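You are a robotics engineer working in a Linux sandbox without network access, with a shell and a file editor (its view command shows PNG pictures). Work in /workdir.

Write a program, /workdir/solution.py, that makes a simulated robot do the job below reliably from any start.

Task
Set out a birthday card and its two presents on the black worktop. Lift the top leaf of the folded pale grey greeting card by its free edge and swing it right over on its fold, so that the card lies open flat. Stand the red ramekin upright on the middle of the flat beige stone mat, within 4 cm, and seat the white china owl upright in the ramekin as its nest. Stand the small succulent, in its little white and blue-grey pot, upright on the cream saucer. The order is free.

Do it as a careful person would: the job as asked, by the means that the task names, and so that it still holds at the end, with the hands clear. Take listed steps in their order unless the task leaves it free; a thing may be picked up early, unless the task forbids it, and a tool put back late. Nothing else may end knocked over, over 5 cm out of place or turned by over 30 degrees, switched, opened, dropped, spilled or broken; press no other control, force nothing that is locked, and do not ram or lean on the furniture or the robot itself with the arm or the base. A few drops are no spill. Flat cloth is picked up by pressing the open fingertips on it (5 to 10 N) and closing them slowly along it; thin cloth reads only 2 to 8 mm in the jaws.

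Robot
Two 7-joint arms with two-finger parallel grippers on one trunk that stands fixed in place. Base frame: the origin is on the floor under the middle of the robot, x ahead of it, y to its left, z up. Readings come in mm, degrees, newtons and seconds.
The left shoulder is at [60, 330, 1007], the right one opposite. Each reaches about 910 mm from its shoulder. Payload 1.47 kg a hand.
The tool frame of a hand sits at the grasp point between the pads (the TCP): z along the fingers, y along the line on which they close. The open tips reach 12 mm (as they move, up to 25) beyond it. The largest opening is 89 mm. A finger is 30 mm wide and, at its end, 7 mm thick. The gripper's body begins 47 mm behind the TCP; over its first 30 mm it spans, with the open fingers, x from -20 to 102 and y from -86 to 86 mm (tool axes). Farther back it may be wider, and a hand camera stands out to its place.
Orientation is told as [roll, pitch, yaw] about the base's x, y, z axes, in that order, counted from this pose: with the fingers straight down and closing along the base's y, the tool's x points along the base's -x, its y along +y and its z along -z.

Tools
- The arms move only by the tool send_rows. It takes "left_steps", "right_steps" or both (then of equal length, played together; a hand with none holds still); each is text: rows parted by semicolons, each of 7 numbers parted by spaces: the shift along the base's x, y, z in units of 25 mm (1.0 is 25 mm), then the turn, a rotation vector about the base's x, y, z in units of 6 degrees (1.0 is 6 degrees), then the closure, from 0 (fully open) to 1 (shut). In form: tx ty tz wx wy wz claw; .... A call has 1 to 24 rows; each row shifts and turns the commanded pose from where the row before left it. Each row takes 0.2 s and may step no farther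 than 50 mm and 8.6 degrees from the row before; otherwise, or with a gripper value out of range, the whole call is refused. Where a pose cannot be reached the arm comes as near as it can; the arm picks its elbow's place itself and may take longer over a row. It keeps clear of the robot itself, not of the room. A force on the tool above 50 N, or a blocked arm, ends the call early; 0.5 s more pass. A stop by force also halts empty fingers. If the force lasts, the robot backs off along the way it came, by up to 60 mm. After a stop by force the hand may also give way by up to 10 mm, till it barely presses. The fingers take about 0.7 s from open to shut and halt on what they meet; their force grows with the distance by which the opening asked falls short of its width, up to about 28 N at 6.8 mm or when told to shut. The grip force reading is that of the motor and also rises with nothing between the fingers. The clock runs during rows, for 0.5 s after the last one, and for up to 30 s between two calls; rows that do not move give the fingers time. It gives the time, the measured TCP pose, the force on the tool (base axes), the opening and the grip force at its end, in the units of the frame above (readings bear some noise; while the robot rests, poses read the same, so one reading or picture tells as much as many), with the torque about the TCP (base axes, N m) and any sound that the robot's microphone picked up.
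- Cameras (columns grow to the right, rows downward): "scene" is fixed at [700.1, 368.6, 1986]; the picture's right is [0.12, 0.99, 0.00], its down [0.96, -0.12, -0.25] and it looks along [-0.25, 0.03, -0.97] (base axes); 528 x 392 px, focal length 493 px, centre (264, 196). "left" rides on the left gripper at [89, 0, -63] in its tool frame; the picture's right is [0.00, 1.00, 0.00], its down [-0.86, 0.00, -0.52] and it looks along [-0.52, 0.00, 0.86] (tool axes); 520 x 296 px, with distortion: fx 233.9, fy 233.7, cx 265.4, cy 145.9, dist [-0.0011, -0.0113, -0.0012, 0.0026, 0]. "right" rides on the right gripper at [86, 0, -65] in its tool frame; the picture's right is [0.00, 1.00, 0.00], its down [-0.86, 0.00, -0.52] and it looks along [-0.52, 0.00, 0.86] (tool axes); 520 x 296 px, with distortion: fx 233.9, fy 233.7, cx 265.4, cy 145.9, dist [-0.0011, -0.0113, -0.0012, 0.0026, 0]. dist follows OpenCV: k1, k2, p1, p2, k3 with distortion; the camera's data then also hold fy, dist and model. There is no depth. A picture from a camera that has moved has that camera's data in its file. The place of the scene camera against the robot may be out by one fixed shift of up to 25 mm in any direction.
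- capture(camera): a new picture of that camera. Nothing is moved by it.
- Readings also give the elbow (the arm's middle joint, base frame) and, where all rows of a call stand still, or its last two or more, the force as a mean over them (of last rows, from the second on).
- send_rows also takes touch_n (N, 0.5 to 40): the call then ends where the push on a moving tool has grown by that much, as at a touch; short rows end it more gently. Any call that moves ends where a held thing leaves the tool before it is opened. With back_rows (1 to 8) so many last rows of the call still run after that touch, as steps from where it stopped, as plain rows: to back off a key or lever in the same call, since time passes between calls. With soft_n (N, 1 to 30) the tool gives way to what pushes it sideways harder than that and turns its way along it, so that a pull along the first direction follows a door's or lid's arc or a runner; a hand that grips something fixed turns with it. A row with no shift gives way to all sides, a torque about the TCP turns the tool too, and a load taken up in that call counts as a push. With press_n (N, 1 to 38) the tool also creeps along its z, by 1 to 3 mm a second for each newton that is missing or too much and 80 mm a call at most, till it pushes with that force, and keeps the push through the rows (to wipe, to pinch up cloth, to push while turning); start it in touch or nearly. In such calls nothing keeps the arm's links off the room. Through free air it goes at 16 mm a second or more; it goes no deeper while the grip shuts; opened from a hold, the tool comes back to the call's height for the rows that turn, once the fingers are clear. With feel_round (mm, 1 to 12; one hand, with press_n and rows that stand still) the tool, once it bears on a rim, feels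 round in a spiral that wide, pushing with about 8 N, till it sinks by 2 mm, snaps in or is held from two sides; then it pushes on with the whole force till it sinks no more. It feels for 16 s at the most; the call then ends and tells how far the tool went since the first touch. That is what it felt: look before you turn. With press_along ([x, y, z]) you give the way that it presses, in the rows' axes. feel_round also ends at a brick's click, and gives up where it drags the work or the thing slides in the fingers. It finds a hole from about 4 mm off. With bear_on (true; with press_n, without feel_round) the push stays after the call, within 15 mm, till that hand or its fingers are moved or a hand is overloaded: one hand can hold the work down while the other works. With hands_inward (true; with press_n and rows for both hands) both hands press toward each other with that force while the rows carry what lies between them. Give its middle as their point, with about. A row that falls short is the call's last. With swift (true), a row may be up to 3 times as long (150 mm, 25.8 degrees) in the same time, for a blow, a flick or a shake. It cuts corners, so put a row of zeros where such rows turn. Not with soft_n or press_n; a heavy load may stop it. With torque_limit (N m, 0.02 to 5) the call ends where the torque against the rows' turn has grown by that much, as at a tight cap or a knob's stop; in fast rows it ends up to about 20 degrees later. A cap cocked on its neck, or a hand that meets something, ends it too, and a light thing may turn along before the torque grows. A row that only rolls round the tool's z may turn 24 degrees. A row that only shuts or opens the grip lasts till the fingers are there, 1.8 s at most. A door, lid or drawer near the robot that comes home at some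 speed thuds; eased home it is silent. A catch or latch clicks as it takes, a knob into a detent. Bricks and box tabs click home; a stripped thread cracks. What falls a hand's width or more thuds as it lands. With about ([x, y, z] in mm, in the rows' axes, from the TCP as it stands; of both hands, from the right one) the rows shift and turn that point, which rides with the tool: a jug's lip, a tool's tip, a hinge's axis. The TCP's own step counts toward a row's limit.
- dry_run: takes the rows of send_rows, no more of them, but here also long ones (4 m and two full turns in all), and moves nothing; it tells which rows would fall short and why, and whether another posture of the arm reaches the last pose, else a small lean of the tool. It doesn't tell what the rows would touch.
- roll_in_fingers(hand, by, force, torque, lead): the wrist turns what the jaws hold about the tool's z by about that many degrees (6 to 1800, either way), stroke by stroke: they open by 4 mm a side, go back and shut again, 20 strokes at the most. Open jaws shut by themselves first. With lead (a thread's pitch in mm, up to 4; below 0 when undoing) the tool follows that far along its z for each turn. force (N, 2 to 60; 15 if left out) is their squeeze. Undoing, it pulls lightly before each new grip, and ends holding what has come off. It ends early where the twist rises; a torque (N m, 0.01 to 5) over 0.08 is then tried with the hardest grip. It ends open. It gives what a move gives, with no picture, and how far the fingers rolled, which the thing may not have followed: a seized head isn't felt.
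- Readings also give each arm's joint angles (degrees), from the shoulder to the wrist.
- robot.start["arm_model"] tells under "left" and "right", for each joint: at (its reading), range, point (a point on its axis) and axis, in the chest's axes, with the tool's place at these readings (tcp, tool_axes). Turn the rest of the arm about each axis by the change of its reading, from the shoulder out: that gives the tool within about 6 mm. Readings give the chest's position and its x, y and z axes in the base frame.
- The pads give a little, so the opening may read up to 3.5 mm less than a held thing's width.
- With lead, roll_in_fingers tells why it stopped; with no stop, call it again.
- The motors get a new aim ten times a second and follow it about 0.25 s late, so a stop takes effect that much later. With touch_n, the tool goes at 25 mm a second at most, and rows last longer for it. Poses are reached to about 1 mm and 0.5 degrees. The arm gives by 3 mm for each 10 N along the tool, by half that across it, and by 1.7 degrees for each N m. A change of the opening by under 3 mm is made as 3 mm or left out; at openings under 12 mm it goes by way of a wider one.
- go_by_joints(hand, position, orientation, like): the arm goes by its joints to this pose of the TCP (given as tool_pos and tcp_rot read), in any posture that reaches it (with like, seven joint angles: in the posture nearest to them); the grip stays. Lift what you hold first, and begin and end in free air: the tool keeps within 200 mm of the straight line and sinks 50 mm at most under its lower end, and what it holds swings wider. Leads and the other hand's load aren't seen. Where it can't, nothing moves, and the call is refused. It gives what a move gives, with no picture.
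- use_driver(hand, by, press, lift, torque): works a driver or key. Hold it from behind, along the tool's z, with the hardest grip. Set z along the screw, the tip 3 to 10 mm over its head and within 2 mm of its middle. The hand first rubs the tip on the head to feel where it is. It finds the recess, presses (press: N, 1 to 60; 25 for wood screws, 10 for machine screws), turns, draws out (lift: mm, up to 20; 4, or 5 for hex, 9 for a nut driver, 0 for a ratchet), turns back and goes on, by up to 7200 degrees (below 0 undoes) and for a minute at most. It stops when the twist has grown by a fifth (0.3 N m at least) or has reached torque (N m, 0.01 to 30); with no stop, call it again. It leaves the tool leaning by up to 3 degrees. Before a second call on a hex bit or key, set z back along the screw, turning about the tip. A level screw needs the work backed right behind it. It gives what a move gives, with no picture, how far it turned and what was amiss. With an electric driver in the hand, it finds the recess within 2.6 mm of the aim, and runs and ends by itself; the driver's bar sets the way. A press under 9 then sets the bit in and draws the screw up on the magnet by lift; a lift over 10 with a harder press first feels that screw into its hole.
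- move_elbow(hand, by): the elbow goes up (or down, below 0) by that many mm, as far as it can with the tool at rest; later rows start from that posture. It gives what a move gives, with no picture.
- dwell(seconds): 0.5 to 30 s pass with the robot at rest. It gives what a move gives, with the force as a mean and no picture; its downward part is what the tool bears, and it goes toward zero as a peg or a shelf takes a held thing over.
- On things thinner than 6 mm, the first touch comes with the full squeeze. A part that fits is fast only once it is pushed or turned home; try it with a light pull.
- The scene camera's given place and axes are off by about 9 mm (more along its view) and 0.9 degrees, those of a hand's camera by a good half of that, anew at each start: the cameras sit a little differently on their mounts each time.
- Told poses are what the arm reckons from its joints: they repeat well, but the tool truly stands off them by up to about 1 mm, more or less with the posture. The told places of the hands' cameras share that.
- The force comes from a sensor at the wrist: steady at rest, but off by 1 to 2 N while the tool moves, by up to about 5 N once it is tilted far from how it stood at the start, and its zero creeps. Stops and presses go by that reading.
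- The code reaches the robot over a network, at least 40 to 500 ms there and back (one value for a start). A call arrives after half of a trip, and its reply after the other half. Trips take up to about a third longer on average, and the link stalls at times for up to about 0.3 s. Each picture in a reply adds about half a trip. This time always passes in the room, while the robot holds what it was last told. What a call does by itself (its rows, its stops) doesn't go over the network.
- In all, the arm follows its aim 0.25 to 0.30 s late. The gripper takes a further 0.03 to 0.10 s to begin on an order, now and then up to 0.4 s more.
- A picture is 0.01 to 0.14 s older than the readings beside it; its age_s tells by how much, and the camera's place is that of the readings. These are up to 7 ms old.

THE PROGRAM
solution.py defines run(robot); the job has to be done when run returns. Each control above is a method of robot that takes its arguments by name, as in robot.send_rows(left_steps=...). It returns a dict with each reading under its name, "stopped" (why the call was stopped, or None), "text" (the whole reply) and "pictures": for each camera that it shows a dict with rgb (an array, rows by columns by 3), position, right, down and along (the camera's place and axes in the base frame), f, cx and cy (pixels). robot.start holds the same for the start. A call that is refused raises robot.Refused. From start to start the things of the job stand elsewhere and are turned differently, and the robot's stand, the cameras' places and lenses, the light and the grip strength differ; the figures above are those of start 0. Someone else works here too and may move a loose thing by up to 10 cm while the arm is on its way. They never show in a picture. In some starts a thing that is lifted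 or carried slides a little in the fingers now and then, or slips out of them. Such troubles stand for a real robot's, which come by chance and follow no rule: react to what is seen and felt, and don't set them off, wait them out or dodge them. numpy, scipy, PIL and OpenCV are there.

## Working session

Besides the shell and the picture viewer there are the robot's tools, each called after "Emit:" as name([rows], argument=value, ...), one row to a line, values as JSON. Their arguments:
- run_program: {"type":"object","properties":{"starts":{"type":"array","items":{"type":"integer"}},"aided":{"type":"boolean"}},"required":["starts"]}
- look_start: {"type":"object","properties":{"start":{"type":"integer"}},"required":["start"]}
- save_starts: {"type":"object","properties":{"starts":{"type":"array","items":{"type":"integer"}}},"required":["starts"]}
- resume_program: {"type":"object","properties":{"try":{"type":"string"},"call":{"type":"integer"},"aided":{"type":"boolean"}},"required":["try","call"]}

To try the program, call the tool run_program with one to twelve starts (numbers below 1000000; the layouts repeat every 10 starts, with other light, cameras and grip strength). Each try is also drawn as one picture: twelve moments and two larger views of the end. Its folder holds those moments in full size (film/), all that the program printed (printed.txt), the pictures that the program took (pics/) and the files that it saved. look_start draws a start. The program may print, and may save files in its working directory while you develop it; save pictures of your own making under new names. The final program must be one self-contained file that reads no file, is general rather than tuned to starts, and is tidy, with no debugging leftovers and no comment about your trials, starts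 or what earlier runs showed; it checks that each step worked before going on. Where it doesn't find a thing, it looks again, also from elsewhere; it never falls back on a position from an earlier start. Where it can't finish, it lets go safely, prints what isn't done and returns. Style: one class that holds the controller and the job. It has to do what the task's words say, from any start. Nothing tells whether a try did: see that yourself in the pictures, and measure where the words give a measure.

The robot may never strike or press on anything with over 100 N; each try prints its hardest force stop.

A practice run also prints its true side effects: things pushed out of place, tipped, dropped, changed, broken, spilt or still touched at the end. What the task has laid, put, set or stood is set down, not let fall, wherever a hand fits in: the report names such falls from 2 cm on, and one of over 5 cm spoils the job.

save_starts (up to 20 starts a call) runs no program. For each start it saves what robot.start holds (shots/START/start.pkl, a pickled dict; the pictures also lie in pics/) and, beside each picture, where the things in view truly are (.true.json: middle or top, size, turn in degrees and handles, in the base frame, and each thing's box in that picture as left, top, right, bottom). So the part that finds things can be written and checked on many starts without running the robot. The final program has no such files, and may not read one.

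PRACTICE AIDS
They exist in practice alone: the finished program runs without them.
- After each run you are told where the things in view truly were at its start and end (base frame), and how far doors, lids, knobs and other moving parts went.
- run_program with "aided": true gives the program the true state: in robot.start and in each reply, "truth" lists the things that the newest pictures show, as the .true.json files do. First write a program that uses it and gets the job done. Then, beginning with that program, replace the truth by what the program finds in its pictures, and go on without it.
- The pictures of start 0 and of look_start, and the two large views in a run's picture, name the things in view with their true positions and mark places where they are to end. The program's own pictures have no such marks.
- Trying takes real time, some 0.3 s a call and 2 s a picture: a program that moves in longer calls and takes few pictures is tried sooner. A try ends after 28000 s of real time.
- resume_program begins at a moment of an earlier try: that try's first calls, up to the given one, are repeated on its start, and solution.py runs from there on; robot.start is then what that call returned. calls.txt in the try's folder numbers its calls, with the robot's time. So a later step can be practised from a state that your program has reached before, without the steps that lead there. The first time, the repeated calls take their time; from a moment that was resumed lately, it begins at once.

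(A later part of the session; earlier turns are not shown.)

```bash
cd /workdir; sed -n 330,680p dev/main.py
```

```text
        Against a bright ground a stretch of the outline may be the darker side. Leniently, any stretch may,
        and less of the outline need be in view.
        """
        if len(places) > 4000:
            return np.concatenate([self.match(name, part, views, lenient) for part in np.array_split(places, 2)])
        total = seen = whole = 0
        for view in views:
            points, directions, shown, layers = self.outline(name, places, view.eye)
            pixels, rays = self.project(view, points)
            along = directions @ view.axes.T
            du, dv = np.moveaxis(along[..., :2] - rays * along[..., 2:], -1, 0)
            u, v = pixels[..., 0].clip(0, view.columns), pixels[..., 1].clip(0, view.rows - 1) + view.rows * layers
            found = cv2.remap(view.edges, u.astype(np.float32), v.astype(np.float32), cv2.INTER_LINEAR)
            gu, gv, inside, bright = np.moveaxis(found, -1, 0)
            fit = (gu * dv - gv * du) / (np.hypot(du, dv) + 1e-6)
            counted = np.maximum(shown, 0.5 * (name == "card")) + 0 * inside
            starts = range(0, fit.shape[1], 5)
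            stretches = np.add.reduceat(shown * fit ** 3 / (gu * gu + gv * gv + 1e-6), starts, axis=1)
            reversible = 1.0 if lenient else 0.9 * np.add.reduceat(bright, starts, axis=1) / 5
            total = total + (stretches - 2 * reversible * stretches.clip(None, 0)).sum(1)
            seen = seen + (counted * inside).sum(1)
            whole = np.maximum(whole, counted.sum(1))
        return total / np.maximum(seen, (0.3 if lenient else 0.7) * whole + 1)

    def standing(self, name, places):
        """The places, each at the height of what the thing would stand on there."""
        places = np.array(places, float)
        places[..., 2] = TABLE
        if hasattr(THINGS[name], "base"):
            for base in ("mat", "saucer", "ramekin"):
                if base != name and base in self.at:
                    on = apart(places, self.at[base]) < THINGS[base].room
                    places[..., 2] = np.where(on, self.at[base][2] + THINGS[base].seat, places[..., 2])
        return places

    def search(self, name, views, centre, spans, steps, count=3):
        """The best places and their scores, from a grid round centre. Without a step in z the thing stands."""
        taken = [self.at[other] for other in TALL if name in TALL and other != name and other in self.at]

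        def scored(places):
            places = places if steps[2] else self.standing(name, places)
            return places, self.match(name, places, views) - sum(apart(places, place) < 45 for place in taken)

        lines = [c + s * np.arange(-(w // s), w // s + 1) if s else [c] for c, w, s in zip(centre, spans, steps)]
        grid, scores = scored(np.stack(np.meshgrid(*lines), -1).reshape(-1, 5))
        moves = np.array(list(itertools.product(*[(0, -s, s) if s else (0,) for s in steps])))
        found = []
        for _ in range(count):
            place, scale = grid[scores.argmax()], 0.5
            scores[(np.abs(grid - place) <= 2.5 * np.array(steps) + [0, 0, 99, 0, 0]).all(1)] = -1
            for _ in range(12):
                near, fits = scored(place + scale * moves)
                place = near[fits.argmax()]
                scale /= 2 if fits.argmax() == 0 else 1
                if scale < 0.05:
                    break
            found.append((place, fits.max()))
        return ranked(found)

    def spot(self, name, views):
        """Looks for a thing at its known place and, failing that, round it; tells whether it shows."""
        known, sure = self.at[name], THINGS[name].sure
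        turning = name == "mat" or bool(known[4])
        if not any((np.abs(self.project(view, known[:3])[1]) < [2.0, 1.5]).all() for view in views):
            return False
        place, score = self.search(name, views, known, (6, 6, 0, 0, 0), (3, 3, 0, 2 * turning, 0), 1)[0]
        if score < sure + 0.1:
            step = 7 if turning else 4
            other, better = self.search(name, views, known, (112, 112, 0, 18, 0), (step, step, 0, 6 * turning, 0))[0]
            if better > max(sure, score + (0.05 if apart(other, place) > 30 else 0.15)):
                place, score = other, better
        if score > 0.8 * sure:
            self.at[name] = place
        return self.match(name, place[None], views, lenient=True)[0] > 0.6 * sure

    def confirm(self, name, tolerance, refine=True):
        """Takes a picture and makes sure that the thing is still where the hand is going.

        A picture from very near or edge-on is good for that, but not for refining the thing's place.
        """
        known = self.at[name]
        if not self.spot(name, [self.look()]) or apart(known, self.at[name]) > tolerance:
            raise RuntimeError(f"the {name} is no longer where it was")
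        if not refine:
            self.at[name] = known

    def view(self, target, distance, swing, aside=0.0):
        """Looks at a point, with the hand turned by swing from the arm's direction."""
        for lean in range(0, 45, 5):
            rot = attitude(bearing(target) - swing, lean)
            ray = rot @ np.array([-0.42, aside, 0.91])
            point = target - distance * ray / np.linalg.norm(ray) - rot @ CAMERA
            point = point.clip([-np.inf, -np.inf, TABLE + 160], [ROAM, np.inf, np.inf])
            if slack("left", point, rot) > 25:
                break
        self.travel(point, rot)
        return self.look()

    def survey(self, variant=0):
        """Views of the whole worktop from high up; each variant looks from other places."""
        headings, lean = (((-14, 22, 58), 2), ((68, 38, 5, -30), 10), ((-25, 12, 48), -8))[variant]
        views = []
        for heading in headings:
            point = SHOULDER["left"] + turn("z", heading) @ np.array([295 + 4 * lean, 0, 280.0])
            self.travel(point, attitude(heading - 15, lean))
            views.append(self.look())
        return views

    def candidates(self, name, views):
        """The likeliest places of a thing anywhere in the left arm's field. Uncalibrated views are taken singly."""
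        if len(views) > 1 and not self.mount.any():
            return ranked(self.candidates(name, [view])[0] for view in views)
        if name == "card":
            angle = self.at[name][4] if name in self.at else 32
            return self.search(name, views, (450, 160, 0, 0, angle), (230, 300, 0, 30, 0), (9, 9, 0, 6, 3))
        steps = (10, 10, 0, 7.5, 0) if name == "mat" else (6, 6, 0, 0, 0)
        found = self.search(name, views, (500, 370, 0, 0, 0), (300, 540, 0, 90, 0), steps, 5)[:3]
        if name in TALL and found[0][1] < THINGS[name].sure + 0.1:
            fallen = self.search(name, views, (500, 370, 0, 0, 90), (300, 540, 0, 180, 0), (10, 10, 0, 30, 0), 12)
            found += [(place, score - 0.1) for place, score in fallen[:1]]
        return ranked(found)

    def posture(self, name, views):
        """The place of a tall present near its known one: upright, unless it clearly shows on its side."""
        known = self.at[name]
        upright = np.array([*known[:3], 0, 0])
        score = self.search(name, views, upright, (12, 12, 0, 0, 0), (4, 4, 0, 0, 0), 1)[0][1]
        if score < THINGS[name].sure + 0.1 or known[4]:
            fallen, better = self.search(name, views, [*known[:3], 0, 90], (63, 63, 0, 180, 0), (7, 7, 0, 15, 0), 6)[0]
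            nested = "ramekin" in self.at and apart(fallen, self.at["ramekin"]) < 65
            if better > max(0.48 if known[4] else 0.55, score + 0.1) and not nested:
                return fallen
        return upright

    def inspect(self, name, least):
        """Looks at a thing closely, from other sides if need be; tells whether it showed with the least score."""
        for swing in (20, 60, 35):
            known = self.at[name]
            if name == "card":
                middle = known[:3] + turn("z", known[3]) @ np.array([0, 40, 20.0])
                views = [self.view(middle, 290, swing + 35), self.view(middle, 290, swing - 5)]
                self.at[name] = self.search(name, views, [*known[:4], 100], (5, 5, 0, 0, 84), (5, 5, 0, 2, 4))[0][0]
                if self.match(name, self.at[name][None], views)[0] < THINGS[name].sure:
                    self.at[name] = known
            else:
                views = [self.view(known[:3] + THINGS[name].top / 2 * UP, 270, swing)]
            if name in TALL:
                self.at[name] = self.posture(name, views)
            if self.spot(name, views) and apart(known, self.at[name]) < 30:
                if self.match(name, self.at[name][None], views)[0] > least:
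                    return True
        return False

    def find(self, name, views=None):
        """Makes sure where a thing is; if it isn't at its known place, searches the worktop for it."""
        sure = THINGS[name].sure
        if name in self.at and self.inspect(name, 0 if name in self.seated else 0.75 * sure):
            return
        for variant in range(3):
            for place, score in self.candidates(name, self.survey(variant) if variant or not views else views):
                self.at[name] = place
                if score > 0.5 * sure and self.inspect(name, sure * (1 - 0.1 * variant)):
                    return
        del self.at[name]
        raise RuntimeError(f"the {name} can't be found")

    def overview(self, names):
        """Brings the places of things up to date."""
        views = self.survey()
        for name in names:
            if name not in self.at or not self.spot(name, views):
                self.attempt(self.find, name, views)

    def calibrate(self, twist):
        """Finds how the hand's camera really sits on its mount, from the ramekin as seen from four sides."""
        self.at.clear()
        self.find("ramekin")
        foot, middle = self.at["ramekin"], 35 * UP
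        sightings = []
        for distance, swing, aside in ((290, 20, 0.45), (200, 80, -0.3), (200, 150, 0.3), (200, 20, 0)):
            view = self.view(foot[:3] + middle, distance, swing + twist, aside)
            place, score = self.search("ramekin", [view], foot, (28, 28, 12, 0, 0), (4, 4, 6, 0, 0))[0]
            if score < THINGS["ramekin"].sure:
                raise RuntimeError("the ramekin doesn't show from all sides")
            sightings.append((view.picture, view.axes @ (place[:3] + middle - view.eye)))

        def misfit(guess):
            errors = [guess[:3] / 5, guess[3:6] / 0.4]
            for picture, seen in sightings:
                eye, axes = self.camera(picture, guess[:6])
                error, ray = axes @ ([*guess[6:], foot[2]] + middle - eye) - seen, seen / np.linalg.norm(seen)
                errors.append((error - 0.8 * ray * (ray @ error)) / 0.4)
            return np.concatenate(errors)

        fit = least_squares(misfit, [*np.zeros(6), *foot[:2]])
        if np.abs(fit.fun).max() > 5:
            raise RuntimeError("the views of the ramekin don't agree")
        self.mount = fit.x[:6]
        self.at["ramekin"] = np.array([*fit.x[6:], *foot[2:]])

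    # Planning

    @staticmethod
    def hand_balls(opening):
        """Balls (x, y, z, radius) in the tool frame that cover the fingers, the gripper, its camera and the wrist."""
        balls = [(x, side * (opening / 2 + 7), z, 9)
                 for side in (-1, 1) for x in (-8, 8) for z in (20 - opening ** 2 / 700, -5, -24)]
        balls += [(0, side * (40 + 0.4 * opening), -40 - 0.3 * opening, 12) for side in (-1, 1)]
        balls += [(2, y, -66, 24) for y in (-28, 0, 28)] + [(-42, 0, -90, 20), (89, 0, -78, 22)]
        balls += [(0, 0, -150, 45), (0, 0, -200, 50), (0, 0, -250, 55)]
        return np.array(balls, float)

    def obstacles(self, without):
        """Upright cylinders (x, y, radius, top) that cover the other things."""
        posts = []
        for name, place in self.at.items():
            if name not in (without, "card"):
                thing = THINGS[name]
                radius, top = (thing.top / 2 + 8, 2 * thing.radius) if place[4] else (thing.radius, thing.top)
                posts.append((*place[:2], radius, place[2] + top))
        if without != "card" and "card" in self.at:
            angle = self.at["card"][4]
            for radius, along in itertools.product((40, 85, 130), (-32, 0, 32)):
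                x, y, z = self.on_leaf(angle, radius, along)
                posts.append((x, y, 24, z + 17 * np.sin(np.radians(angle))))
        return np.array(posts).reshape(-1, 4)

    def overhang(self, point, rot, opening):
        """How far each of the hand's balls stands out beyond the farthest thing, toward the wall."""
        balls = self.hand_balls(opening)
        farthest = max(place[0] for place in (*self.at.values(), *self.home.values()))
        return point[0] + balls[:, :3] @ rot[0] + balls[:, 3] - farthest

    def strain(self, name, point, rot):
        """How cramped or stretched the left hand is at a grasp and on its way there, and its reach to spare."""
        posts, balls = self.obstacles(name), self.hand_balls(THINGS[name].opening)
        centres = np.array([point + (balls[:, :3] - [0, 0, back]) @ rot.T for back in (0, 40)])[:, :, None]
        gaps = np.hypot((apart(centres, posts) - posts[:, 2]).clip(0), (centres[..., 2] - posts[:, 3]).clip(0))
        room = (np.minimum(gaps, centres[..., 2] - TABLE + 10) - balls[:, 3:]).min(initial=np.inf)
        reach = min(slack("left", point + 55 * UP, rot), slack("left", point - 95 * rot[:, 2], rot))
        beyond = self.overhang(point, rot, THINGS[name].opening).max()
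        return 3 * max(0, 18 - room) + 3 * max(0, 20 - reach) + 0.6 * max(0, beyond - 35), reach

    def missed_yaws(self, foot):
        return np.array([yaw for place, yaw in self.misses if apart(place, foot) < 20])

    def best_yaw(self, name, foot, lean, side, wind):
        """The hand's best turn for holding a thing at foot: its cost, the reach to spare there, and the yaw.

        Turns near those at which a grasp there has failed are avoided: something may stand in the fingers' way.
        """
        thing, missed = THINGS[name], self.missed_yaws(foot)
        options = []
        for swing in range(15, 121, 5):
            yaw = bearing(foot) - wind * swing
            rot = attitude(yaw, lean)
            cost, reach = self.strain(name, foot[:3] + thing.grip * UP + side * thing.aside * rot[:, 1], rot)
            cost += 1.2 * (50 - np.abs(missed - yaw)).clip(0).sum()
            options.append((cost + 0.1 * abs(yaw) + 0.8 * max(0, 25 - swing), reach, yaw))
        return min(options)

    def plan_grasp(self, name):
        """Lean, side and wind of the grasp that suits both where the thing stands and where it is to go."""
        def cost(grasp):
            lean, _, wind = grasp
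            ends = self.at[name], self.seat(name)
            return 0.25 * lean + 25 * (wind < 0) + sum(self.best_yaw(name, foot, *grasp)[0] for foot in ends)

        return min(itertools.product((0, 10, 20, 30, 40), (-1, 1) if THINGS[name].aside else (0,), (1, -1)), key=cost)

    def rightings(self, name):
        """Ways to take a fallen present by its upper part and turn it upright over a free place.

        The ways without a rise only turn it round, with its foot away from the robot, for a second go.
        """
        thing, place = THINGS[name], self.at[name]
        axis = turn("z", place[3])[:, 0]
        centre = place[:3] + thing.radius * UP + (thing.grip - thing.top / 2) * axis
        near = SHOULDER["left"] + turn("z", bearing(place)) @ np.array([380, 0, 90.0])
        known = np.array(list(self.at.values()))
        shifts = sorted(itertools.product(range(-150, 151, 50), repeat=2), key=np.linalg.norm)
        feet = [self.standing(name, (place + [*shift, 0, 0, 0]).clip(known.min(0), known.max(0))) for shift in shifts]
        feet = [foot for foot in feet if self.is_free(name, foot)][:7]
        ways = (40, 90), (52, 90), (0, 0), (-20, 0)
        for flip, roll, (slant, rise) in itertools.product((0, 180), (0, -15, 15), ways):
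            sign = 1 if flip else -1
            first = bearing(place) - (bearing(place) - place[3] - flip) % 360, sign * slant, roll
            point, rot = centre + (9 if roll else 3) * UP, attitude(*first)
            hover = point - 90 * rot[:, 2]
            if max(self.overhang(p, rot, WIDE)[-3:].max() for p in (point, hover)) > 60:
                continue
            hold = (centre - point) @ rot + (-thing.grip * axis if rise else place[:3] - centre) @ attitude(*first[:2])
            approach = sweep([*near, bearing(place) - 40, 0, 0], [*near, *first], 4)
            approach += [(np.array([hover[0] - 50, hover[1], TABLE + 150]), rot), (hover, rot)]
            for foot, aim in itertools.product(feet, (-90, -60, -30, 30, 60, 90)):
                last = bearing(foot) - (aim + flip + 180 - 2 * rise) % 360, sign * (slant - rise), 0
                goal = foot[:3] - attitude(*last) @ hold
                turning = sweep([*point + 30 * UP, *first], [*goal + 20 * UP, *last], 7)
                poses = [(point, rot), *turning, (goal, attitude(*last))]
                strains = [self.strain(name, *pose)[0] for pose in poses[::2]]
                cost = strains[0] + sum(strains) / 2 + abs(roll) / 2
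                cost += 0.1 * (apart(foot, place) + abs(last[0] - first[0]))
                if not rise:
                    cost += 90 + 0.3 * abs(aim) + 2 * self.strain(name, goal, attitude(last[0], sign * 40))[0]
                if max(strains) < 120 and max(self.overhang(*pose, WIDE)[-3:].max() for pose in poses) <= 60:
                    yield SimpleNamespace(cost=cost, approach=approach, poses=poses, hold=hold, lean=last[1])

    def plan_righting(self, name):
        for plan in sorted(self.rightings(name), key=lambda plan: plan.cost)[:40]:
            rows = self.rows("left", plan.approach + plan.poses, 999, 180)
            if "fall short" not in self.robot.dry_run(left_steps=";".join(rows))["text"]:
                return plan
        raise RuntimeError(f"the fallen {name} is out of reach")

    def route(self, goal, last_yaw):
        """Hand poses that take the load to a place above goal, low over the worktop and round the other things."""
        load, start = self.load, self.foot()[:3]
        rot = self.pose("left")[1]
        first_yaw = np.degrees(np.arctan2(-rot[0, 1], rot[1, 1]))
        radius, posts = THINGS[load.name].radius, self.obstacles(load.name)
        balls = self.hand_balls(load.width)
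        offsets = np.vstack([(balls[:, :3] - load.hold) @ attitude(0, load.lean).T, radius * UP])
        radii = np.append(balls[:, 3], radius)
        span = goal[:2] - start[:2]

        def yaw_at(xy):
            return first_yaw + (last_yaw - first_yaw) * (1 - ((goal[:2] - xy) @ span / max(span @ span, 1)).clip(0, 1))

        def height_at(xy, margin):
            """A post asks for height where the hand or its load is near it, and nearer than when it was picked up."""
            xy = np.vstack([load.trail[1][:2], xy])
            turned = np.exp(1j * np.radians(yaw_at(xy)))[:, None] * (offsets[:, 0] + 1j * offsets[:, 1])
            need = np.full(len(xy), TABLE + LOW)
            for x, y, post_radius, top in posts:
                gap = np.abs((xy - [x, y]) @ [[1], [1j]] + turned) - post_radius - radii
                over = top + 18 + radii - offsets[:, 2] - 4 * (gap - margin).clip(0)
                need = np.maximum(need, (over * (gap < np.maximum(gap[0] - 1, 9))).max(1))
            return need[1:]

        ends = np.array([load.trail[0][:2], start[:2], goal[:2]])
        xs, ys = map(np.arange, ends.min(0) - [40, 100], ends.max(0) + [20, 100], (10, 10))
        cells = np.stack(np.meshgrid(xs, ys, indexing="ij"), -1).reshape(-1, 2)
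        cost = 1 + (height_at(cells, 15) - TABLE - LOW) / 10 + (height_at(cells, 45) - TABLE - LOW) / 150
        depth = cells[:, 0] - min(place[0] for place in self.home.values())
        cost += np.where(depth < -5, 0.3, depth / 600)
        index = np.arange(len(cells)).reshape(len(xs), len(ys))
        links = []
        for dx, dy in ((0, 1), (1, 0), (1, 1), (1, -1), (1, 2), (1, -2), (2, 1), (2, -1)):
            a = index[:len(xs) - dx, max(0, -dy):len(ys) - max(0, dy)].ravel()
            b = a + dx * len(ys) + dy
```

```bash
cd /workdir; sed -n 680,1010p dev/main.py
```

```text
            b = a + dx * len(ys) + dy
            links.append((np.hypot(dx, dy) * (cost[a] + cost[b]), a, b))
        weights, a, b = map(np.concatenate, zip(*links))
        path, last = [apart(cells, start).argmin()], apart(cells, goal).argmin()
        towards = dijkstra(coo_matrix((weights, (a, b)), (len(cells),) * 2), False, last, True)[1]
        while path[-1] != last:
            path.append(towards[path[-1]])
        xy = np.vstack([start[:2], cells[path[1:-1]], goal[:2]])
        xy[1:-1] = (xy[:-2] + xy[1:-1] + xy[2:]) / 3
        rots = [attitude(yaw, load.lean) for yaw in yaw_at(xy)]
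        return [(np.array([*p, z]) - rot @ load.hold, rot) for p, z, rot in zip(xy, height_at(xy, 15), rots)]

    # The presents

    def seat(self, name):
        base = THINGS[name].base
        return self.at[base][:3] + THINGS[base].seat * UP

    def foot(self):
        """The place of the thing in the hand."""
        point, rot = self.pose("left")
        return np.array([*point + rot @ self.load.hold, 0, 0])

    def is_free(self, name, foot):
        posts = self.obstacles(name)
        return (apart(posts, foot) - posts[:, 2] > THINGS[name].radius + 5).all()

    def grasp(self, name, point, rot):
        """Goes along the fingers to a pose round a present and shuts them on it."""
        touched = self.follow("left", [(point - 80 * rot[:, 2], rot), (point, rot)], step=5, touch_n=5)
        if touched and np.linalg.norm(self.pose("left")[0] - point) > 7:
            raise RuntimeError(f"the fingers touched something on their way round the {name}")
        self.confirm(name, 8, refine=False)
        least, most = THINGS[name].widths
        if not least < self.grip("left", 0) < most:
            raise RuntimeError(f"the fingers missed the {name}")
        self.seated.discard(name)

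    def pick(self, name):
        if self.at[name][4]:
            raise RuntimeError(f"the {name} lies on its side")
        thing = THINGS[name]
        lean, side, wind = self.plan_grasp(name)
        yaw = self.best_yaw(name, self.at[name], lean, side, wind)[2]
        rot = attitude(yaw, lean)
        hold = -thing.grip * UP @ rot - [0, side * thing.aside, 0]
        self.misses.append((self.at[name], yaw))
        self.travel(self.at[name][:3] - rot @ (hold + [0, 0, 105]), rot, thing.opening, wind)
        self.confirm(name, 15)
        self.grasp(name, self.at[name][:3] - rot @ hold, rot)
        self.misses.pop()
        point, rot = self.pose("left")
        hold[[0, 2]] = ((self.at[name][:3] - point) @ rot)[[0, 2]]
        self.take(name, hold, lean, side)

    def take(self, name, hold, lean, side):
        """Notes the load: its foot in the tool frame (hold), where it has been (trail), how far it can slide (play)."""
        trail = [self.home.setdefault(name, self.at[name]), self.at[name]]
        self.load = SimpleNamespace(name=name, hold=hold, lean=lean, side=side, trail=trail, width=self.width("left"),
                                    slid=0, play=THINGS[name].top - THINGS[name].grip + 16)

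    def is_held(self):
        return abs(self.width("left") - self.load.width) < 5

    def note_slide(self, slide):
        self.load.hold = self.load.hold - slide * UP @ self.pose("left")[1]
        self.load.slid += slide

    def watch_load(self):
        """Sees how far the load has slid down in the fingers; gives the view past it."""
        load, foot, view = self.load, self.foot(), self.look()
        slides = np.arange(-6, min(load.play, foot[2] - TABLE + 16), 1.5)
        scores = self.match(load.name, foot - np.outer(slides, [0, 0, 1, 0, 0]), [view])
        if scores.max() > max(scores[slides <= 3].max() + 0.12, 0.3):
            self.note_slide(slides[scores.argmax()])
        self.hide(view, self.outline(load.name, self.foot()[None], view.eye)[0][0])
        return view

    def feel_slide(self):
        """Touches the load down to feel how far it has slid. A slide that glare has faked is not believed again."""
        load = self.load
        faked = -self.lower(self.standing(load.name, self.foot())[2])
        if 12 < faked < load.slid + 8:
            self.note_slide(-faked)
            load.play = faked - 9
        return load.slid

    def carry(self):
        """Takes the load over its base in short stages, with a look at it and at the things round it after each."""
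        load = self.load
        base = THINGS[load.name].base
        for stage in range(30):
            goal = self.seat(load.name)
            _, reach, yaw = self.best_yaw(load.name, goal, load.lean, load.side, self.wind["left"])
            if reach < -5:
                raise RuntimeError(f"the {base} is out of reach with this grasp")
            poses = self.route(goal, yaw)
            count = 1 if stage == 0 else 6 if len(poses) > 9 else 9
            self.follow("left", poses[:count], step=25 if stage else 12)
            if not self.is_held():
                raise RuntimeError(f"the {load.name} slipped out")
            view = self.watch_load()
            load.trail.append(self.foot())
            if load.slid > 14 and self.is_free(load.name, self.foot()) and self.feel_slide() > 14:
                raise RuntimeError(f"the {load.name} slid in the fingers")
            seen = {name: self.spot(name, [view]) for name in self.at if name != load.name}
            if base in self.seated and not self.is_done(base):
                raise RuntimeError(f"the {base} has left its place")
            if count >= len(poses) and apart(self.foot(), self.seat(load.name)) < 3.5:
                if not seen[base]:
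                    raise RuntimeError(f"the {base} doesn't show under the {load.name}")
                return
        raise RuntimeError(f"the {load.name} doesn't get over the {base}")

    def lower(self, floor):
        """Lowers the load till it is borne; gives how far above the floor that happened."""
        point, rot = self.pose("left")
        drop = max(self.foot()[2] - floor, 0)
        depths = (*np.arange(5, drop - 8, 5), *np.arange(max(drop - 8, 2), point[2] - floor - 22, 2))
        if not self.follow("left", [(point - depth * UP, rot) for depth in depths], miss=20, touch_n=3):
            return -np.inf
        return self.foot()[2] - floor

    def release(self):
        name = self.load.name
        self.at[name] = self.standing(name, self.foot())
        self.load = None
        self.grip("left", THINGS[name].opening)
        self.rise("left")

    def set_down(self):
        """Sets the load down at the last free place on its way; what has slipped is let go where it is."""
        name, place = self.load.name, self.foot()
        if self.is_held():
            self.watch_load()
            places = [self.foot(), *self.load.trail[::-1]]
            place = next((p for p in places if self.is_free(name, p)), places[-1])
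        try:
            if apart(place, self.foot()) > 5:
                yaw = self.best_yaw(name, place, self.load.lean, self.load.side, self.wind["left"])[2]
                self.follow("left", self.route(place, yaw), step=25)
        finally:
            if self.width("left") > 2:
                self.lower(self.standing(name, self.foot())[2])
            self.release()

    def stand_up(self, name):
        """Turns a fallen present upright just over the worktop, with the elbow kept high, and sets it down."""
        plan = self.plan_righting(name)
        self.follow("left", plan.approach[:-1])
        if self.follow("left", plan.approach[-1:], step=10, touch_n=6):
            raise RuntimeError(f"the hand touched something on its way to the {name}")
        self.confirm(name, 10)
        self.grasp(name, *plan.poses[0])
        self.take(name, plan.hold, plan.lean, 0)
        for pose in plan.poses[1:-1]:
            self.now = self.robot.move_elbow(hand="left", by=100)
            if self.follow("left", [pose], step=12, touch_n=12) or not self.is_held():
                raise RuntimeError(f"the {name} can't be turned upright")
        self.lower(self.standing(name, self.foot())[2])
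        self.release()
        self.rest("left", bearing(self.at[name]))
        self.find(name)

    def put(self, name):
        """Puts a present on its base. If grasps keep missing, it is sought afresh; a ramekin is emptied first."""
        if name in self.at and len(self.missed_yaws(self.at[name])) > 1:
            del self.at[name]
        self.find(THINGS[name].base)
        self.find(name)
        if self.is_done(name):
            return
        if name == "ramekin" and "owl" in self.seated:
            self.find("owl")
            self.pick("owl")
            self.set_down()
            self.find(name)
        if self.at[name][4]:
            self.stand_up(name)
        self.pick(name)
        self.carry()
        if not -12 - self.load.slid < self.lower(self.seat(name)[2]) < 22:
            raise RuntimeError(f"the {name} didn't come to stand on the {THINGS[name].base}")
        self.release()
        self.seated.add(name)
        self.find(name)

    # The card

    def on_leaf(self, angle, radius, along=0.0):
        card = self.at["card"]
        return card[:3] + turn("xz", [angle, card[3]]) @ np.array([along, radius, 1.0])

    def at_edge(self, angle, radius, tilt, skew=0.0, along=0.0):
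        """Hand pose at the top leaf's free edge, with the fingers in the plane of a leaf at angle tilt."""
        return self.on_leaf(angle, radius, along), turn("yxz", [-skew, tilt - 90, self.at["card"][3]]) @ DOWN

    def pinch(self, hand):
        if not 0.15 < self.grip(hand, 0) < 3:
            raise RuntimeError(f"the {hand} hand missed the card's edge")

    def raise_leaf(self):
        """The left hand takes the free edge and lifts it as far as the lower leaf stays down by itself."""
        angle = self.at["card"][4]
        point, rot = self.at_edge(angle, LEAF + 55, angle)
        self.travel(point + 80 * UP, rot, 36)
        self.follow("left", [(point, rot)])
        self.confirm("card", 10, refine=False)
        self.follow("left", [self.at_edge(angle, LEAF + 2, angle)], step=15)
        self.confirm("card", 10, refine=False)
        self.pinch("left")
        self.follow("left", [self.at_edge(a, LEAF + 3, a) for a in np.linspace(angle, 57, 23)[1:]])
        self.grip("left", 28)
        self.at["card"][4] = 57

    def hold_card(self):
        """The left hand's shut fingertips press lightly on the lower leaf."""
        frame = turn("z", self.at["card"][3])
        rot = frame @ turn("x", -40) @ DOWN
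        self.travel(self.on_leaf(0, 182, 12) + 100 * UP, rot, 0)
        self.confirm("card", 10)
        self.follow("left", [(self.on_leaf(0, 122, 12) + 8 * UP - 25 * rot[:, 2], rot)], step=25)
        if not self.shift("left", -16 * UP, step=1.5, touch_n=3):
            raise RuntimeError("the fingertips didn't meet the card")
        self.confirm("card", 8)

    def room_for_card(self):
        """The least shift that gives the card a clear place to lie open."""
        card, posts = self.at["card"], self.obstacles("card")
        shifts = np.array(list(itertools.product(range(-24, 61, 4), range(-32, 151, 4), [0])), float)
        local = (posts[:, :2] - card[:2] - shifts[:, None, :2]) @ turn("z", card[3])[:2, :2]
        gaps = (np.linalg.norm((np.abs(local) - [SPINE / 2, LEAF]).clip(0), axis=2) - posts[:, 2]).min(1)
        if gaps[~shifts.any(1)] > 5:
            return np.zeros(3)
        return shifts[(np.linalg.norm(shifts, axis=1) + 8 * (10 - gaps).clip(0)).argmin()]

    def swing_leaf(self):
        """The right hand takes the free edge and swings it over, to where the leaf sinks flat by its own weight."""
        def reachable(angle):
            for skew in range(0, 50, 5):
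                point, rot = self.at_edge(angle, LEAF + 2, max(angle, 90), skew, -15)
                if min(slack("right", point, rot), slack("right", point - 60 * rot[:, 2], rot)) > 20:
                    break
            return point, rot, skew

        angle = self.at["card"][4]
        upright = max(angle, 90)
        self.rest("right", 45)
        self.opening["right"] = 40
        point, rot, _ = reachable(angle)
        self.follow("right", [(point - 60 * rot[:, 2], rot)])
        self.follow("right", [reachable(a)[:2] for a in np.linspace(angle, upright, 7)], step=15)
        self.pinch("right")
        skew = reachable(upright)[2]
        self.follow("right", [self.at_edge(a, LEAF + 2, a, skew, -15) for a in np.linspace(upright, 158, 15)[1:]])
        self.grip("right", 20)
        point, rot = self.pose("right")
        self.follow("right", [(point - 40 * rot[:, 2], rot)], step=10)
        self.follow("right", [(point - 40 * rot[:, 2] + 130 * UP, attitude(0, 10))])
        self.rest("right")

    def open_card(self):
        """Takes the card on stage by stage, from how it is seen to lie."""
        for _ in range(6):
            self.find("card")
            angle, shift = self.at["card"][4], self.room_for_card()
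            if self.is_done("card"):
                return
            if angle < 50:
                self.raise_leaf()
            elif shift.any():
                self.hold_card()
                self.shift("left", shift, step=3, press_n=4, press_along=[0, 0, -1])
                self.at["card"][:3] += shift
            elif angle < 150:
                self.hold_card()
                self.swing_leaf()
        raise RuntimeError("the card doesn't come to lie open flat")

    # The job

    def let_go(self):
        """Frees both hands and takes them clear."""
        if self.load:
            self.set_down()
        for hand in ("right", "left"):
            if self.opening[hand] == 0 and self.width(hand) > 0.15:
                self.grip(hand, min(self.width(hand) + 28, WIDE))
            self.rest(hand)

    def attempt(self, action, *arguments):
        """Does something and tells whether it went without trouble."""
        try:
            action(*arguments)
        except Exception as trouble:
            print("Trouble:", trouble)
            return False
        return True

    def is_done(self, name):
        if name == "card":
            return name in self.at and self.at[name][4] > 175
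        thing = THINGS[name]
        known = name in self.seated and name in self.at and thing.base in self.at
        return known and not self.at[name][4] and apart(self.at[name], self.at[thing.base]) < thing.off

    def work(self):
        """Works on the first goal that isn't met, looks over the worktop, and so on till none is left."""
        self.overview(["mat", "saucer", "succulent", "owl", "card"])
        tries = dict.fromkeys(GOALS, TRIES)
        while name := next((name for name in GOALS if tries[name] and not self.is_done(name)), None):
            tries[name] -= 1
            if not (self.attempt(self.open_card) if name == "card" else self.attempt(self.put, name)):
                self.attempt(self.let_go)
            self.attempt(self.overview, [name for name in THINGS if name in self.at])

    def run(self):
        self.attempt(self.let_go)
        if any(self.attempt(self.calibrate, twist) for twist in range(0, 60, 10)):
            self.attempt(self.work)
        self.attempt(self.let_go)
        undone = [GOALS[name] for name in GOALS if not self.is_done(name)]
        print("Not done: " + ", ".join(undone) if undone else "All done.")


def run(robot):
    Job(robot).run()
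```

```bash
cd /workdir; cat dev/tail.py; cat tools/build.sh; cat tools/replay.py; ls tools runs | head -120
```

```text
# ---------------- dev logging (not part of the final program)
import pickle as _pk, time as _time, builtins as _b
np.set_printoptions(suppress=True, precision=1, linewidth=200)
_DBG = open("dbg.txt", "w")
def dbg(*a):
    _DBG.write(" ".join(str(x) for x in a) + "\n"); _DBG.flush()
def print(*a):
    dbg("!!", *a); _b.print(*[str(x)[:150] for x in a])

class _Spy:
    def __init__(self, robot):
        self._r = robot; self.truth = {}; self.job = None; self.Refused = robot.Refused; self.start = robot.start; self.note(robot.start)
    def note(self, o):
        if o.get("stopped"): dbg("    stop", o["stopped"][:40], o["left_tool_pos"], o["left_force"], o["left_torque"])
        if o.get("left_elbow") and (o["left_elbow"][2] < 1150 or o["right_elbow"][2] < 1080):
            dbg("    elbow", o["left_elbow"], o["right_elbow"], o["left_joint angles"], o["left_tcp_rot"], o["left_force"], o["left_grip_width"])
        names = {"white china owl": "owl", "small succulent": "succulent", "stone plant mat": "mat", "greeting card": "card", "greeting card back leaf": "leaf"}
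        for t in o.get("truth") or []:
            n = names.get(t["name"], t["name"])
            if "top" in t:
                if n != "saucer": continue
                t = dict(centre=t["top"], foot_top_z=[t["top"][2] - 6], yaw=t["yaw"], tilt=0)
            old = self.truth.get(n); j = self.job
            if old and n in THINGS and not (j and j.load and j.load.name == n) and np.hypot(*(np.array(old["centre"]) - t["centre"])[:2]) > 6:
                dbg("!! MOVED", n, old["centre"], old["yaw"], "->", t["centre"], t["yaw"], "t", o.get("t"), "tcp", o.get("left_tool_pos"))
            self.truth[n] = t
        return o
    def __getattr__(self, k):
        f = getattr(self._r, k)
        return lambda **kw: self.note(f(**kw)) if k != "dry_run" else (lambda r: (dbg("    dry", r["text"][:150]), r)[1])(f(**kw))
    def true(self, n):
        t = self.truth
        if n == "card":
            if "leaf" not in t: return None
            l = t["leaf"]; return np.array([*l["pivot"][:2], TABLE, np.degrees(np.arctan2(l["axis"][1], l["axis"][0])), l["now"]])
        if n not in t: return None
        z = t[n]["centre"][2] - dict(ramekin=23, owl=48, succulent=46.5, mat=4).get(n, 0)
        return np.array([*t[n]["centre"][:2], TABLE if n == "saucer" else z, t[n]["yaw"] if n == "mat" else 0, 0])

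class _Dev(Job):
    log = []
    def err(self, n, p):
        t = self.robot.true(n)
        if t is None: return ""
        e = p - t; e[3] = (e[3] + 90) % 180 - 90
        return f"err {e[[0,1,2,3,4] if n == 'card' else [0,1,2]]}" + (" !! BIG" if np.abs(e).max() > 6 else "")
    def look(self):
        import sys
        v = super().look(); p = v.picture; f = sys._getframe(1); tag = []
        while f and len(tag) < 4:
            if f.f_code.co_name not in ("w", "<lambda>"): tag.append(f.f_code.co_name)
            f = f.f_back
        self.log.append(dict(tag="<".join(tag), cam="left", pic={k: x for k, x in p.items() if k != "rgb"}, png=cv2.imencode(".png", p["rgb"])[1], truth=dict(self.robot.truth),
            at={k: x.copy() for k, x in self.at.items()}, mount=self.mount, load=self.load and (self.load.name, self.load.hold.copy()),
            state={k: x for k, x in self.now.items() if k not in ("pictures", "truth", "text", "arm_model")}))
        dbg(f"#{len(self.log) - 1} t={self.now['t']}", "<".join(tag), np.array(self.now["left_tool_pos"]), "j3", self.now["left_joint angles"][2])
        return v
    def spot(self, name, views):
        was = self.at[name]; t0 = _time.process_time(); s = super().spot(name, views)
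        if s or _time.process_time() - t0 > .1: dbg("    spot", name, "seen" if s else "no", round(float(self.match(name, self.at[name][None], views)[0]), 2), round(float(self.match(name, self.at[name][None], views, True)[0]), 2), self.err(name, self.at[name]), "!! JUMP" if apart(was, self.at[name]) > 12 else "", f"{_time.process_time() - t0:.1f}s")
        return s
    def candidates(self, name, views):
        c = super().candidates(name, views); dbg("    cand", name, [(p[:2].round().tolist(), round(float(s), 2)) for p, s in c], self.err(name, c[0][0])); return c
    def posture(self, name, views):
        p = super().posture(name, views); dbg("    posture", name, p, round(float(self.match(name, p[None], views)[0]), 2), "true", self.robot.truth.get(name)) if p[4] else 0; return p
    def plan_righting(self, name):
        t0 = _time.process_time(); r = super().plan_righting(name)
        dbg("righting", name, self.at[name], [(p.round().tolist(), Rotation.from_matrix(R @ DOWN).as_euler("xyz", degrees=True).round().tolist()) for p, R in (r.poses[0], r.poses[-1])], [round(self.strain(name, *q)[0]) for q in r.poses], f"{_time.process_time() - t0:.1f}s"); return r
    def knock(self, name, direction):
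        self.find(name); d = turn("z", direction)[:, 0]; p = self.at[name][:3]
        rot = attitude(bearing(p) - 30, 10)
        self.travel(p - 55 * d + 170 * UP, rot, 0); self.follow("left", [(p - 55 * d + 95 * UP, rot), (p + 25 * d + 95 * UP, rot)], step=10)
        self.robot.dwell(seconds=2); self.rise("left"); self.rest("left")
    def plant(self, name, theta):
        d = turn("z", theta)[:, 0]; jar = np.array([*(self.at["card"][:2] + [377, 428]), TABLE])
        goal = jar - (47 + THINGS[name].radius + 12) * d
        for _ in range(3):
            try:
                self.find(name); self.plan_grasp = lambda name: (20, 0, -1); self.pick(name); break
            except RuntimeError as e: dbg("plant:", e); self.let_go()
            finally: self.__dict__.pop("plan_grasp", None)
        yaw = max(theta, bearing(goal) + 18); pre = goal - [40, 0, 0]
        self.follow("left", self.route(pre, yaw), step=25); self.shift("left", goal - pre, step=10, touch_n=5)
        self.lower(TABLE); self.release(); self.home.clear(); self.misses.clear(); self.rest("left")
        dbg("!! Trouble: PLANTED", name, theta, goal)
    def overview(self, names):
        super().overview(names)
        if PLANT and not hasattr(self, "planted"):
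            self.planted = 1
            x = self.at["ramekin"][:2]
            L = int(np.argmin([np.hypot(*(x - q)) for q in ((405,435),(398,358),(476,407),(326,316),(454,468),(426,489),(433,464),(474,419),(365,375),(355,439))]))
            name, theta = PLANT[L]
            for k in list(GOALS):
                if k not in (("ramekin", "owl") if name == "owl" else ("succulent",)): del GOALS[k]
            self.plant(name, theta); super().overview(list(self.at))
        if KNOCK and not hasattr(self, "knocked"):
            self.knocked = 1; self.knock(KNOCK[0], KNOCK[1] if KNOCK[1] is not None else (self.robot.start["left_tool_pos"][0] * 977) % 360); super().overview(list(self.at))
    def calibrate(self, twist):
        if MOUNT: self.mount = np.array(MOUNT); self.overview(["mat", "ramekin"]); self.seated.add("ramekin"); return
        super().calibrate(twist); dbg("mount", self.mount.round(2).tolist(), self.err("ramekin", self.at["ramekin"]))
    def plan_grasp(self, name):
        g = super().plan_grasp(name); dbg("grasp", name, g, np.array(self.best_yaw(name, self.at[name], *g)), np.array(self.best_yaw(name, self.seat(name), *g))); return g
    def watch_load(self):
        try: return super().watch_load()
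        finally:
            n = self.load.name; dbg("    load", n, "slid", self.load.slid, "h", round(self.foot()[2] - TABLE), self.err(n, self.foot()), "tilt", self.robot.truth.get(n, {}).get("tilt"), "w", self.width("left"), "F", self.now["left_force"])
    def lower(self, floor):
        r = super().lower(floor); dbg("    lower", self.load.name, round(float(r), 1), self.err(self.load.name, self.foot()), "F", self.now["left_force"], "w", self.width("left"), "tilt", self.robot.truth.get(self.load.name, {}).get("tilt")); return r
    def pinch(self, hand):
        try: super().pinch(hand)
        finally: dbg("    pinch", hand, self.width(hand), self.err("card", self.at["card"]).replace("!! BIG", ""), self.now[hand + "_joint angles"])
    def room_for_card(self):
        r = super().room_for_card(); dbg("card", self.at["card"], "shift", r); return r

ONLY = None
KNOCK = None
PLANT = None
MOUNT = None
def run(robot):
    if ONLY:
        for k in list(GOALS):
            if k not in ONLY: del GOALS[k]
    spy = _Spy(robot); job = spy.job = _Dev(spy)
    try: job.run()
    finally:
        _pk.dump(job.log, open("log.pkl", "wb")); dbg("END t", job.now["t"], "pictures", len(job.log), "cpu", round(_time.process_time()))
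#!/bin/sh
cd /workdir; cat dev/main.py dev/tail.py > solution.py; python3 -c "import ast;ast.parse(open('solution.py').read())"
import sys, json, cv2, glob, numpy as np, importlib.util, os
from types import SimpleNamespace
from scipy.spatial.transform import Rotation
cv2.setNumThreads(1)
spec=importlib.util.spec_from_file_location('m',os.environ.get('PROG','dev/main.py')); m=importlib.util.module_from_spec(spec); spec.loader.exec_module(m)
T=np.array([[0,1,0],[-0.857,0,-0.515],[-0.515,0,0.857]])
np.set_printoptions(precision=2,suppress=True,linewidth=220)
def pose(j):
    Rm=Rotation.from_matrix(np.array([j['right'],j['down'],j['along']]).T@T).as_matrix(); return np.array(j['position'])-Rm@m.CAMERA,Rm
class R(m.Job):
    queue=[]; w=89
    def travel(self,*a,**k): pass
    def look(self):
        n=self.queue.pop(0); d=self.d
        j=json.load(open(f'{d}/pics/{n:03d}_left.json')); j['rgb']=cv2.imread(f'{d}/pics/{n:03d}_left.png')[...,::-1].copy()
        j['position']=np.array(j['position']); p,Rm=pose(j)
        self.now={'left_tool_pos':p,'left_tcp_rot':Rotation.from_matrix(Rm@m.DOWN).as_euler('xyz',degrees=True),'left_grip_width':self.w}
        self.robot=SimpleNamespace(capture=lambda camera:{'pictures':{'left':j}})
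        return super().look()
    def see(self,n,w=89):
        self.queue=[n]; self.w=w; return self.look()
def piclist(d): return sorted(int(f.split('/')[-1].split('_')[0]) for f in glob.glob(d+'/pics/*_left.png'))[1:]
def picpose(d,n): return pose(json.load(open(f'{d}/pics/{n:03d}_left.json')))
def load(d):
    J=R(SimpleNamespace(start={})); J.d=d; J.queue=piclist(d)
    for t in range(3):
        try: J.calibrate(0); break
        except RuntimeError: pass
    return J
def draw(J,v,name,places,label=''):
    im=v.picture['rgb'][...,::-1].copy()
    for pp,col in zip(places,((0,255,0),(0,0,255),(255,255,0))):
        pts,_,sh,_=J.outline(name,pp[None],v.eye)
        for q in J.project(v,pts[0])[0]: cv2.circle(im,tuple(int(x) for x in q.clip(-999,999)),2,col,-1)
    cv2.putText(im,label,(4,14),0,0.5,(0,255,255),1); return im
runs:
002_start14
003_start15
004_start15
005_start13
006_start13
007_start20
007_start21
007_start24
008_start20
008_start32
008_start33
009_start33
009_start35
009_start36
009_start37
009_start38
009_start39
009_start41
009_start44
009_start50
009_start52
010_start54
010_start60
011_start59
012_start54
013_start61
013_start62
013_start63
013_start65
013_start66
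013_start67
014_start63
014_start68
014_start69
014_start70
014_start72
014_start74
015_start74
016_start74
017_start74
018_start74
019_start74
020_start74
021_start81
021_start86
021_start87
021_start89
022_start90
022_start91
022_start92
022_start93
022_start94
022_start95
022_start96
022_start97
022_start98
022_start99
023_start92
024_start90
024_start92
024_start94
025_start100
025_start101
025_start102
025_start103
025_start104
025_start105
025_start106
025_start107
025_start108
025_start109
025_start114
025_start119
026_start120
026_start121
026_start122
026_start123
026_start124
026_start125
026_start126
026_start127
026_start128
026_start129
026_start130
026_start133
027_start131
027_start132
027_start135
027_start136
027_start137
027_start139
028_start134
028_start135
028_start136
028_start138
029_start135
029_start136
029_start140
029_start143
030_start200
030_start201
030_start202
030_start203
030_start204
030_start205
030_start206
030_start207
030_start208
030_start209
031_start310
031_start311
031_start312
031_start313
031_start314
031_start315
031_start316
031_start317
031_start318
031_start319
```

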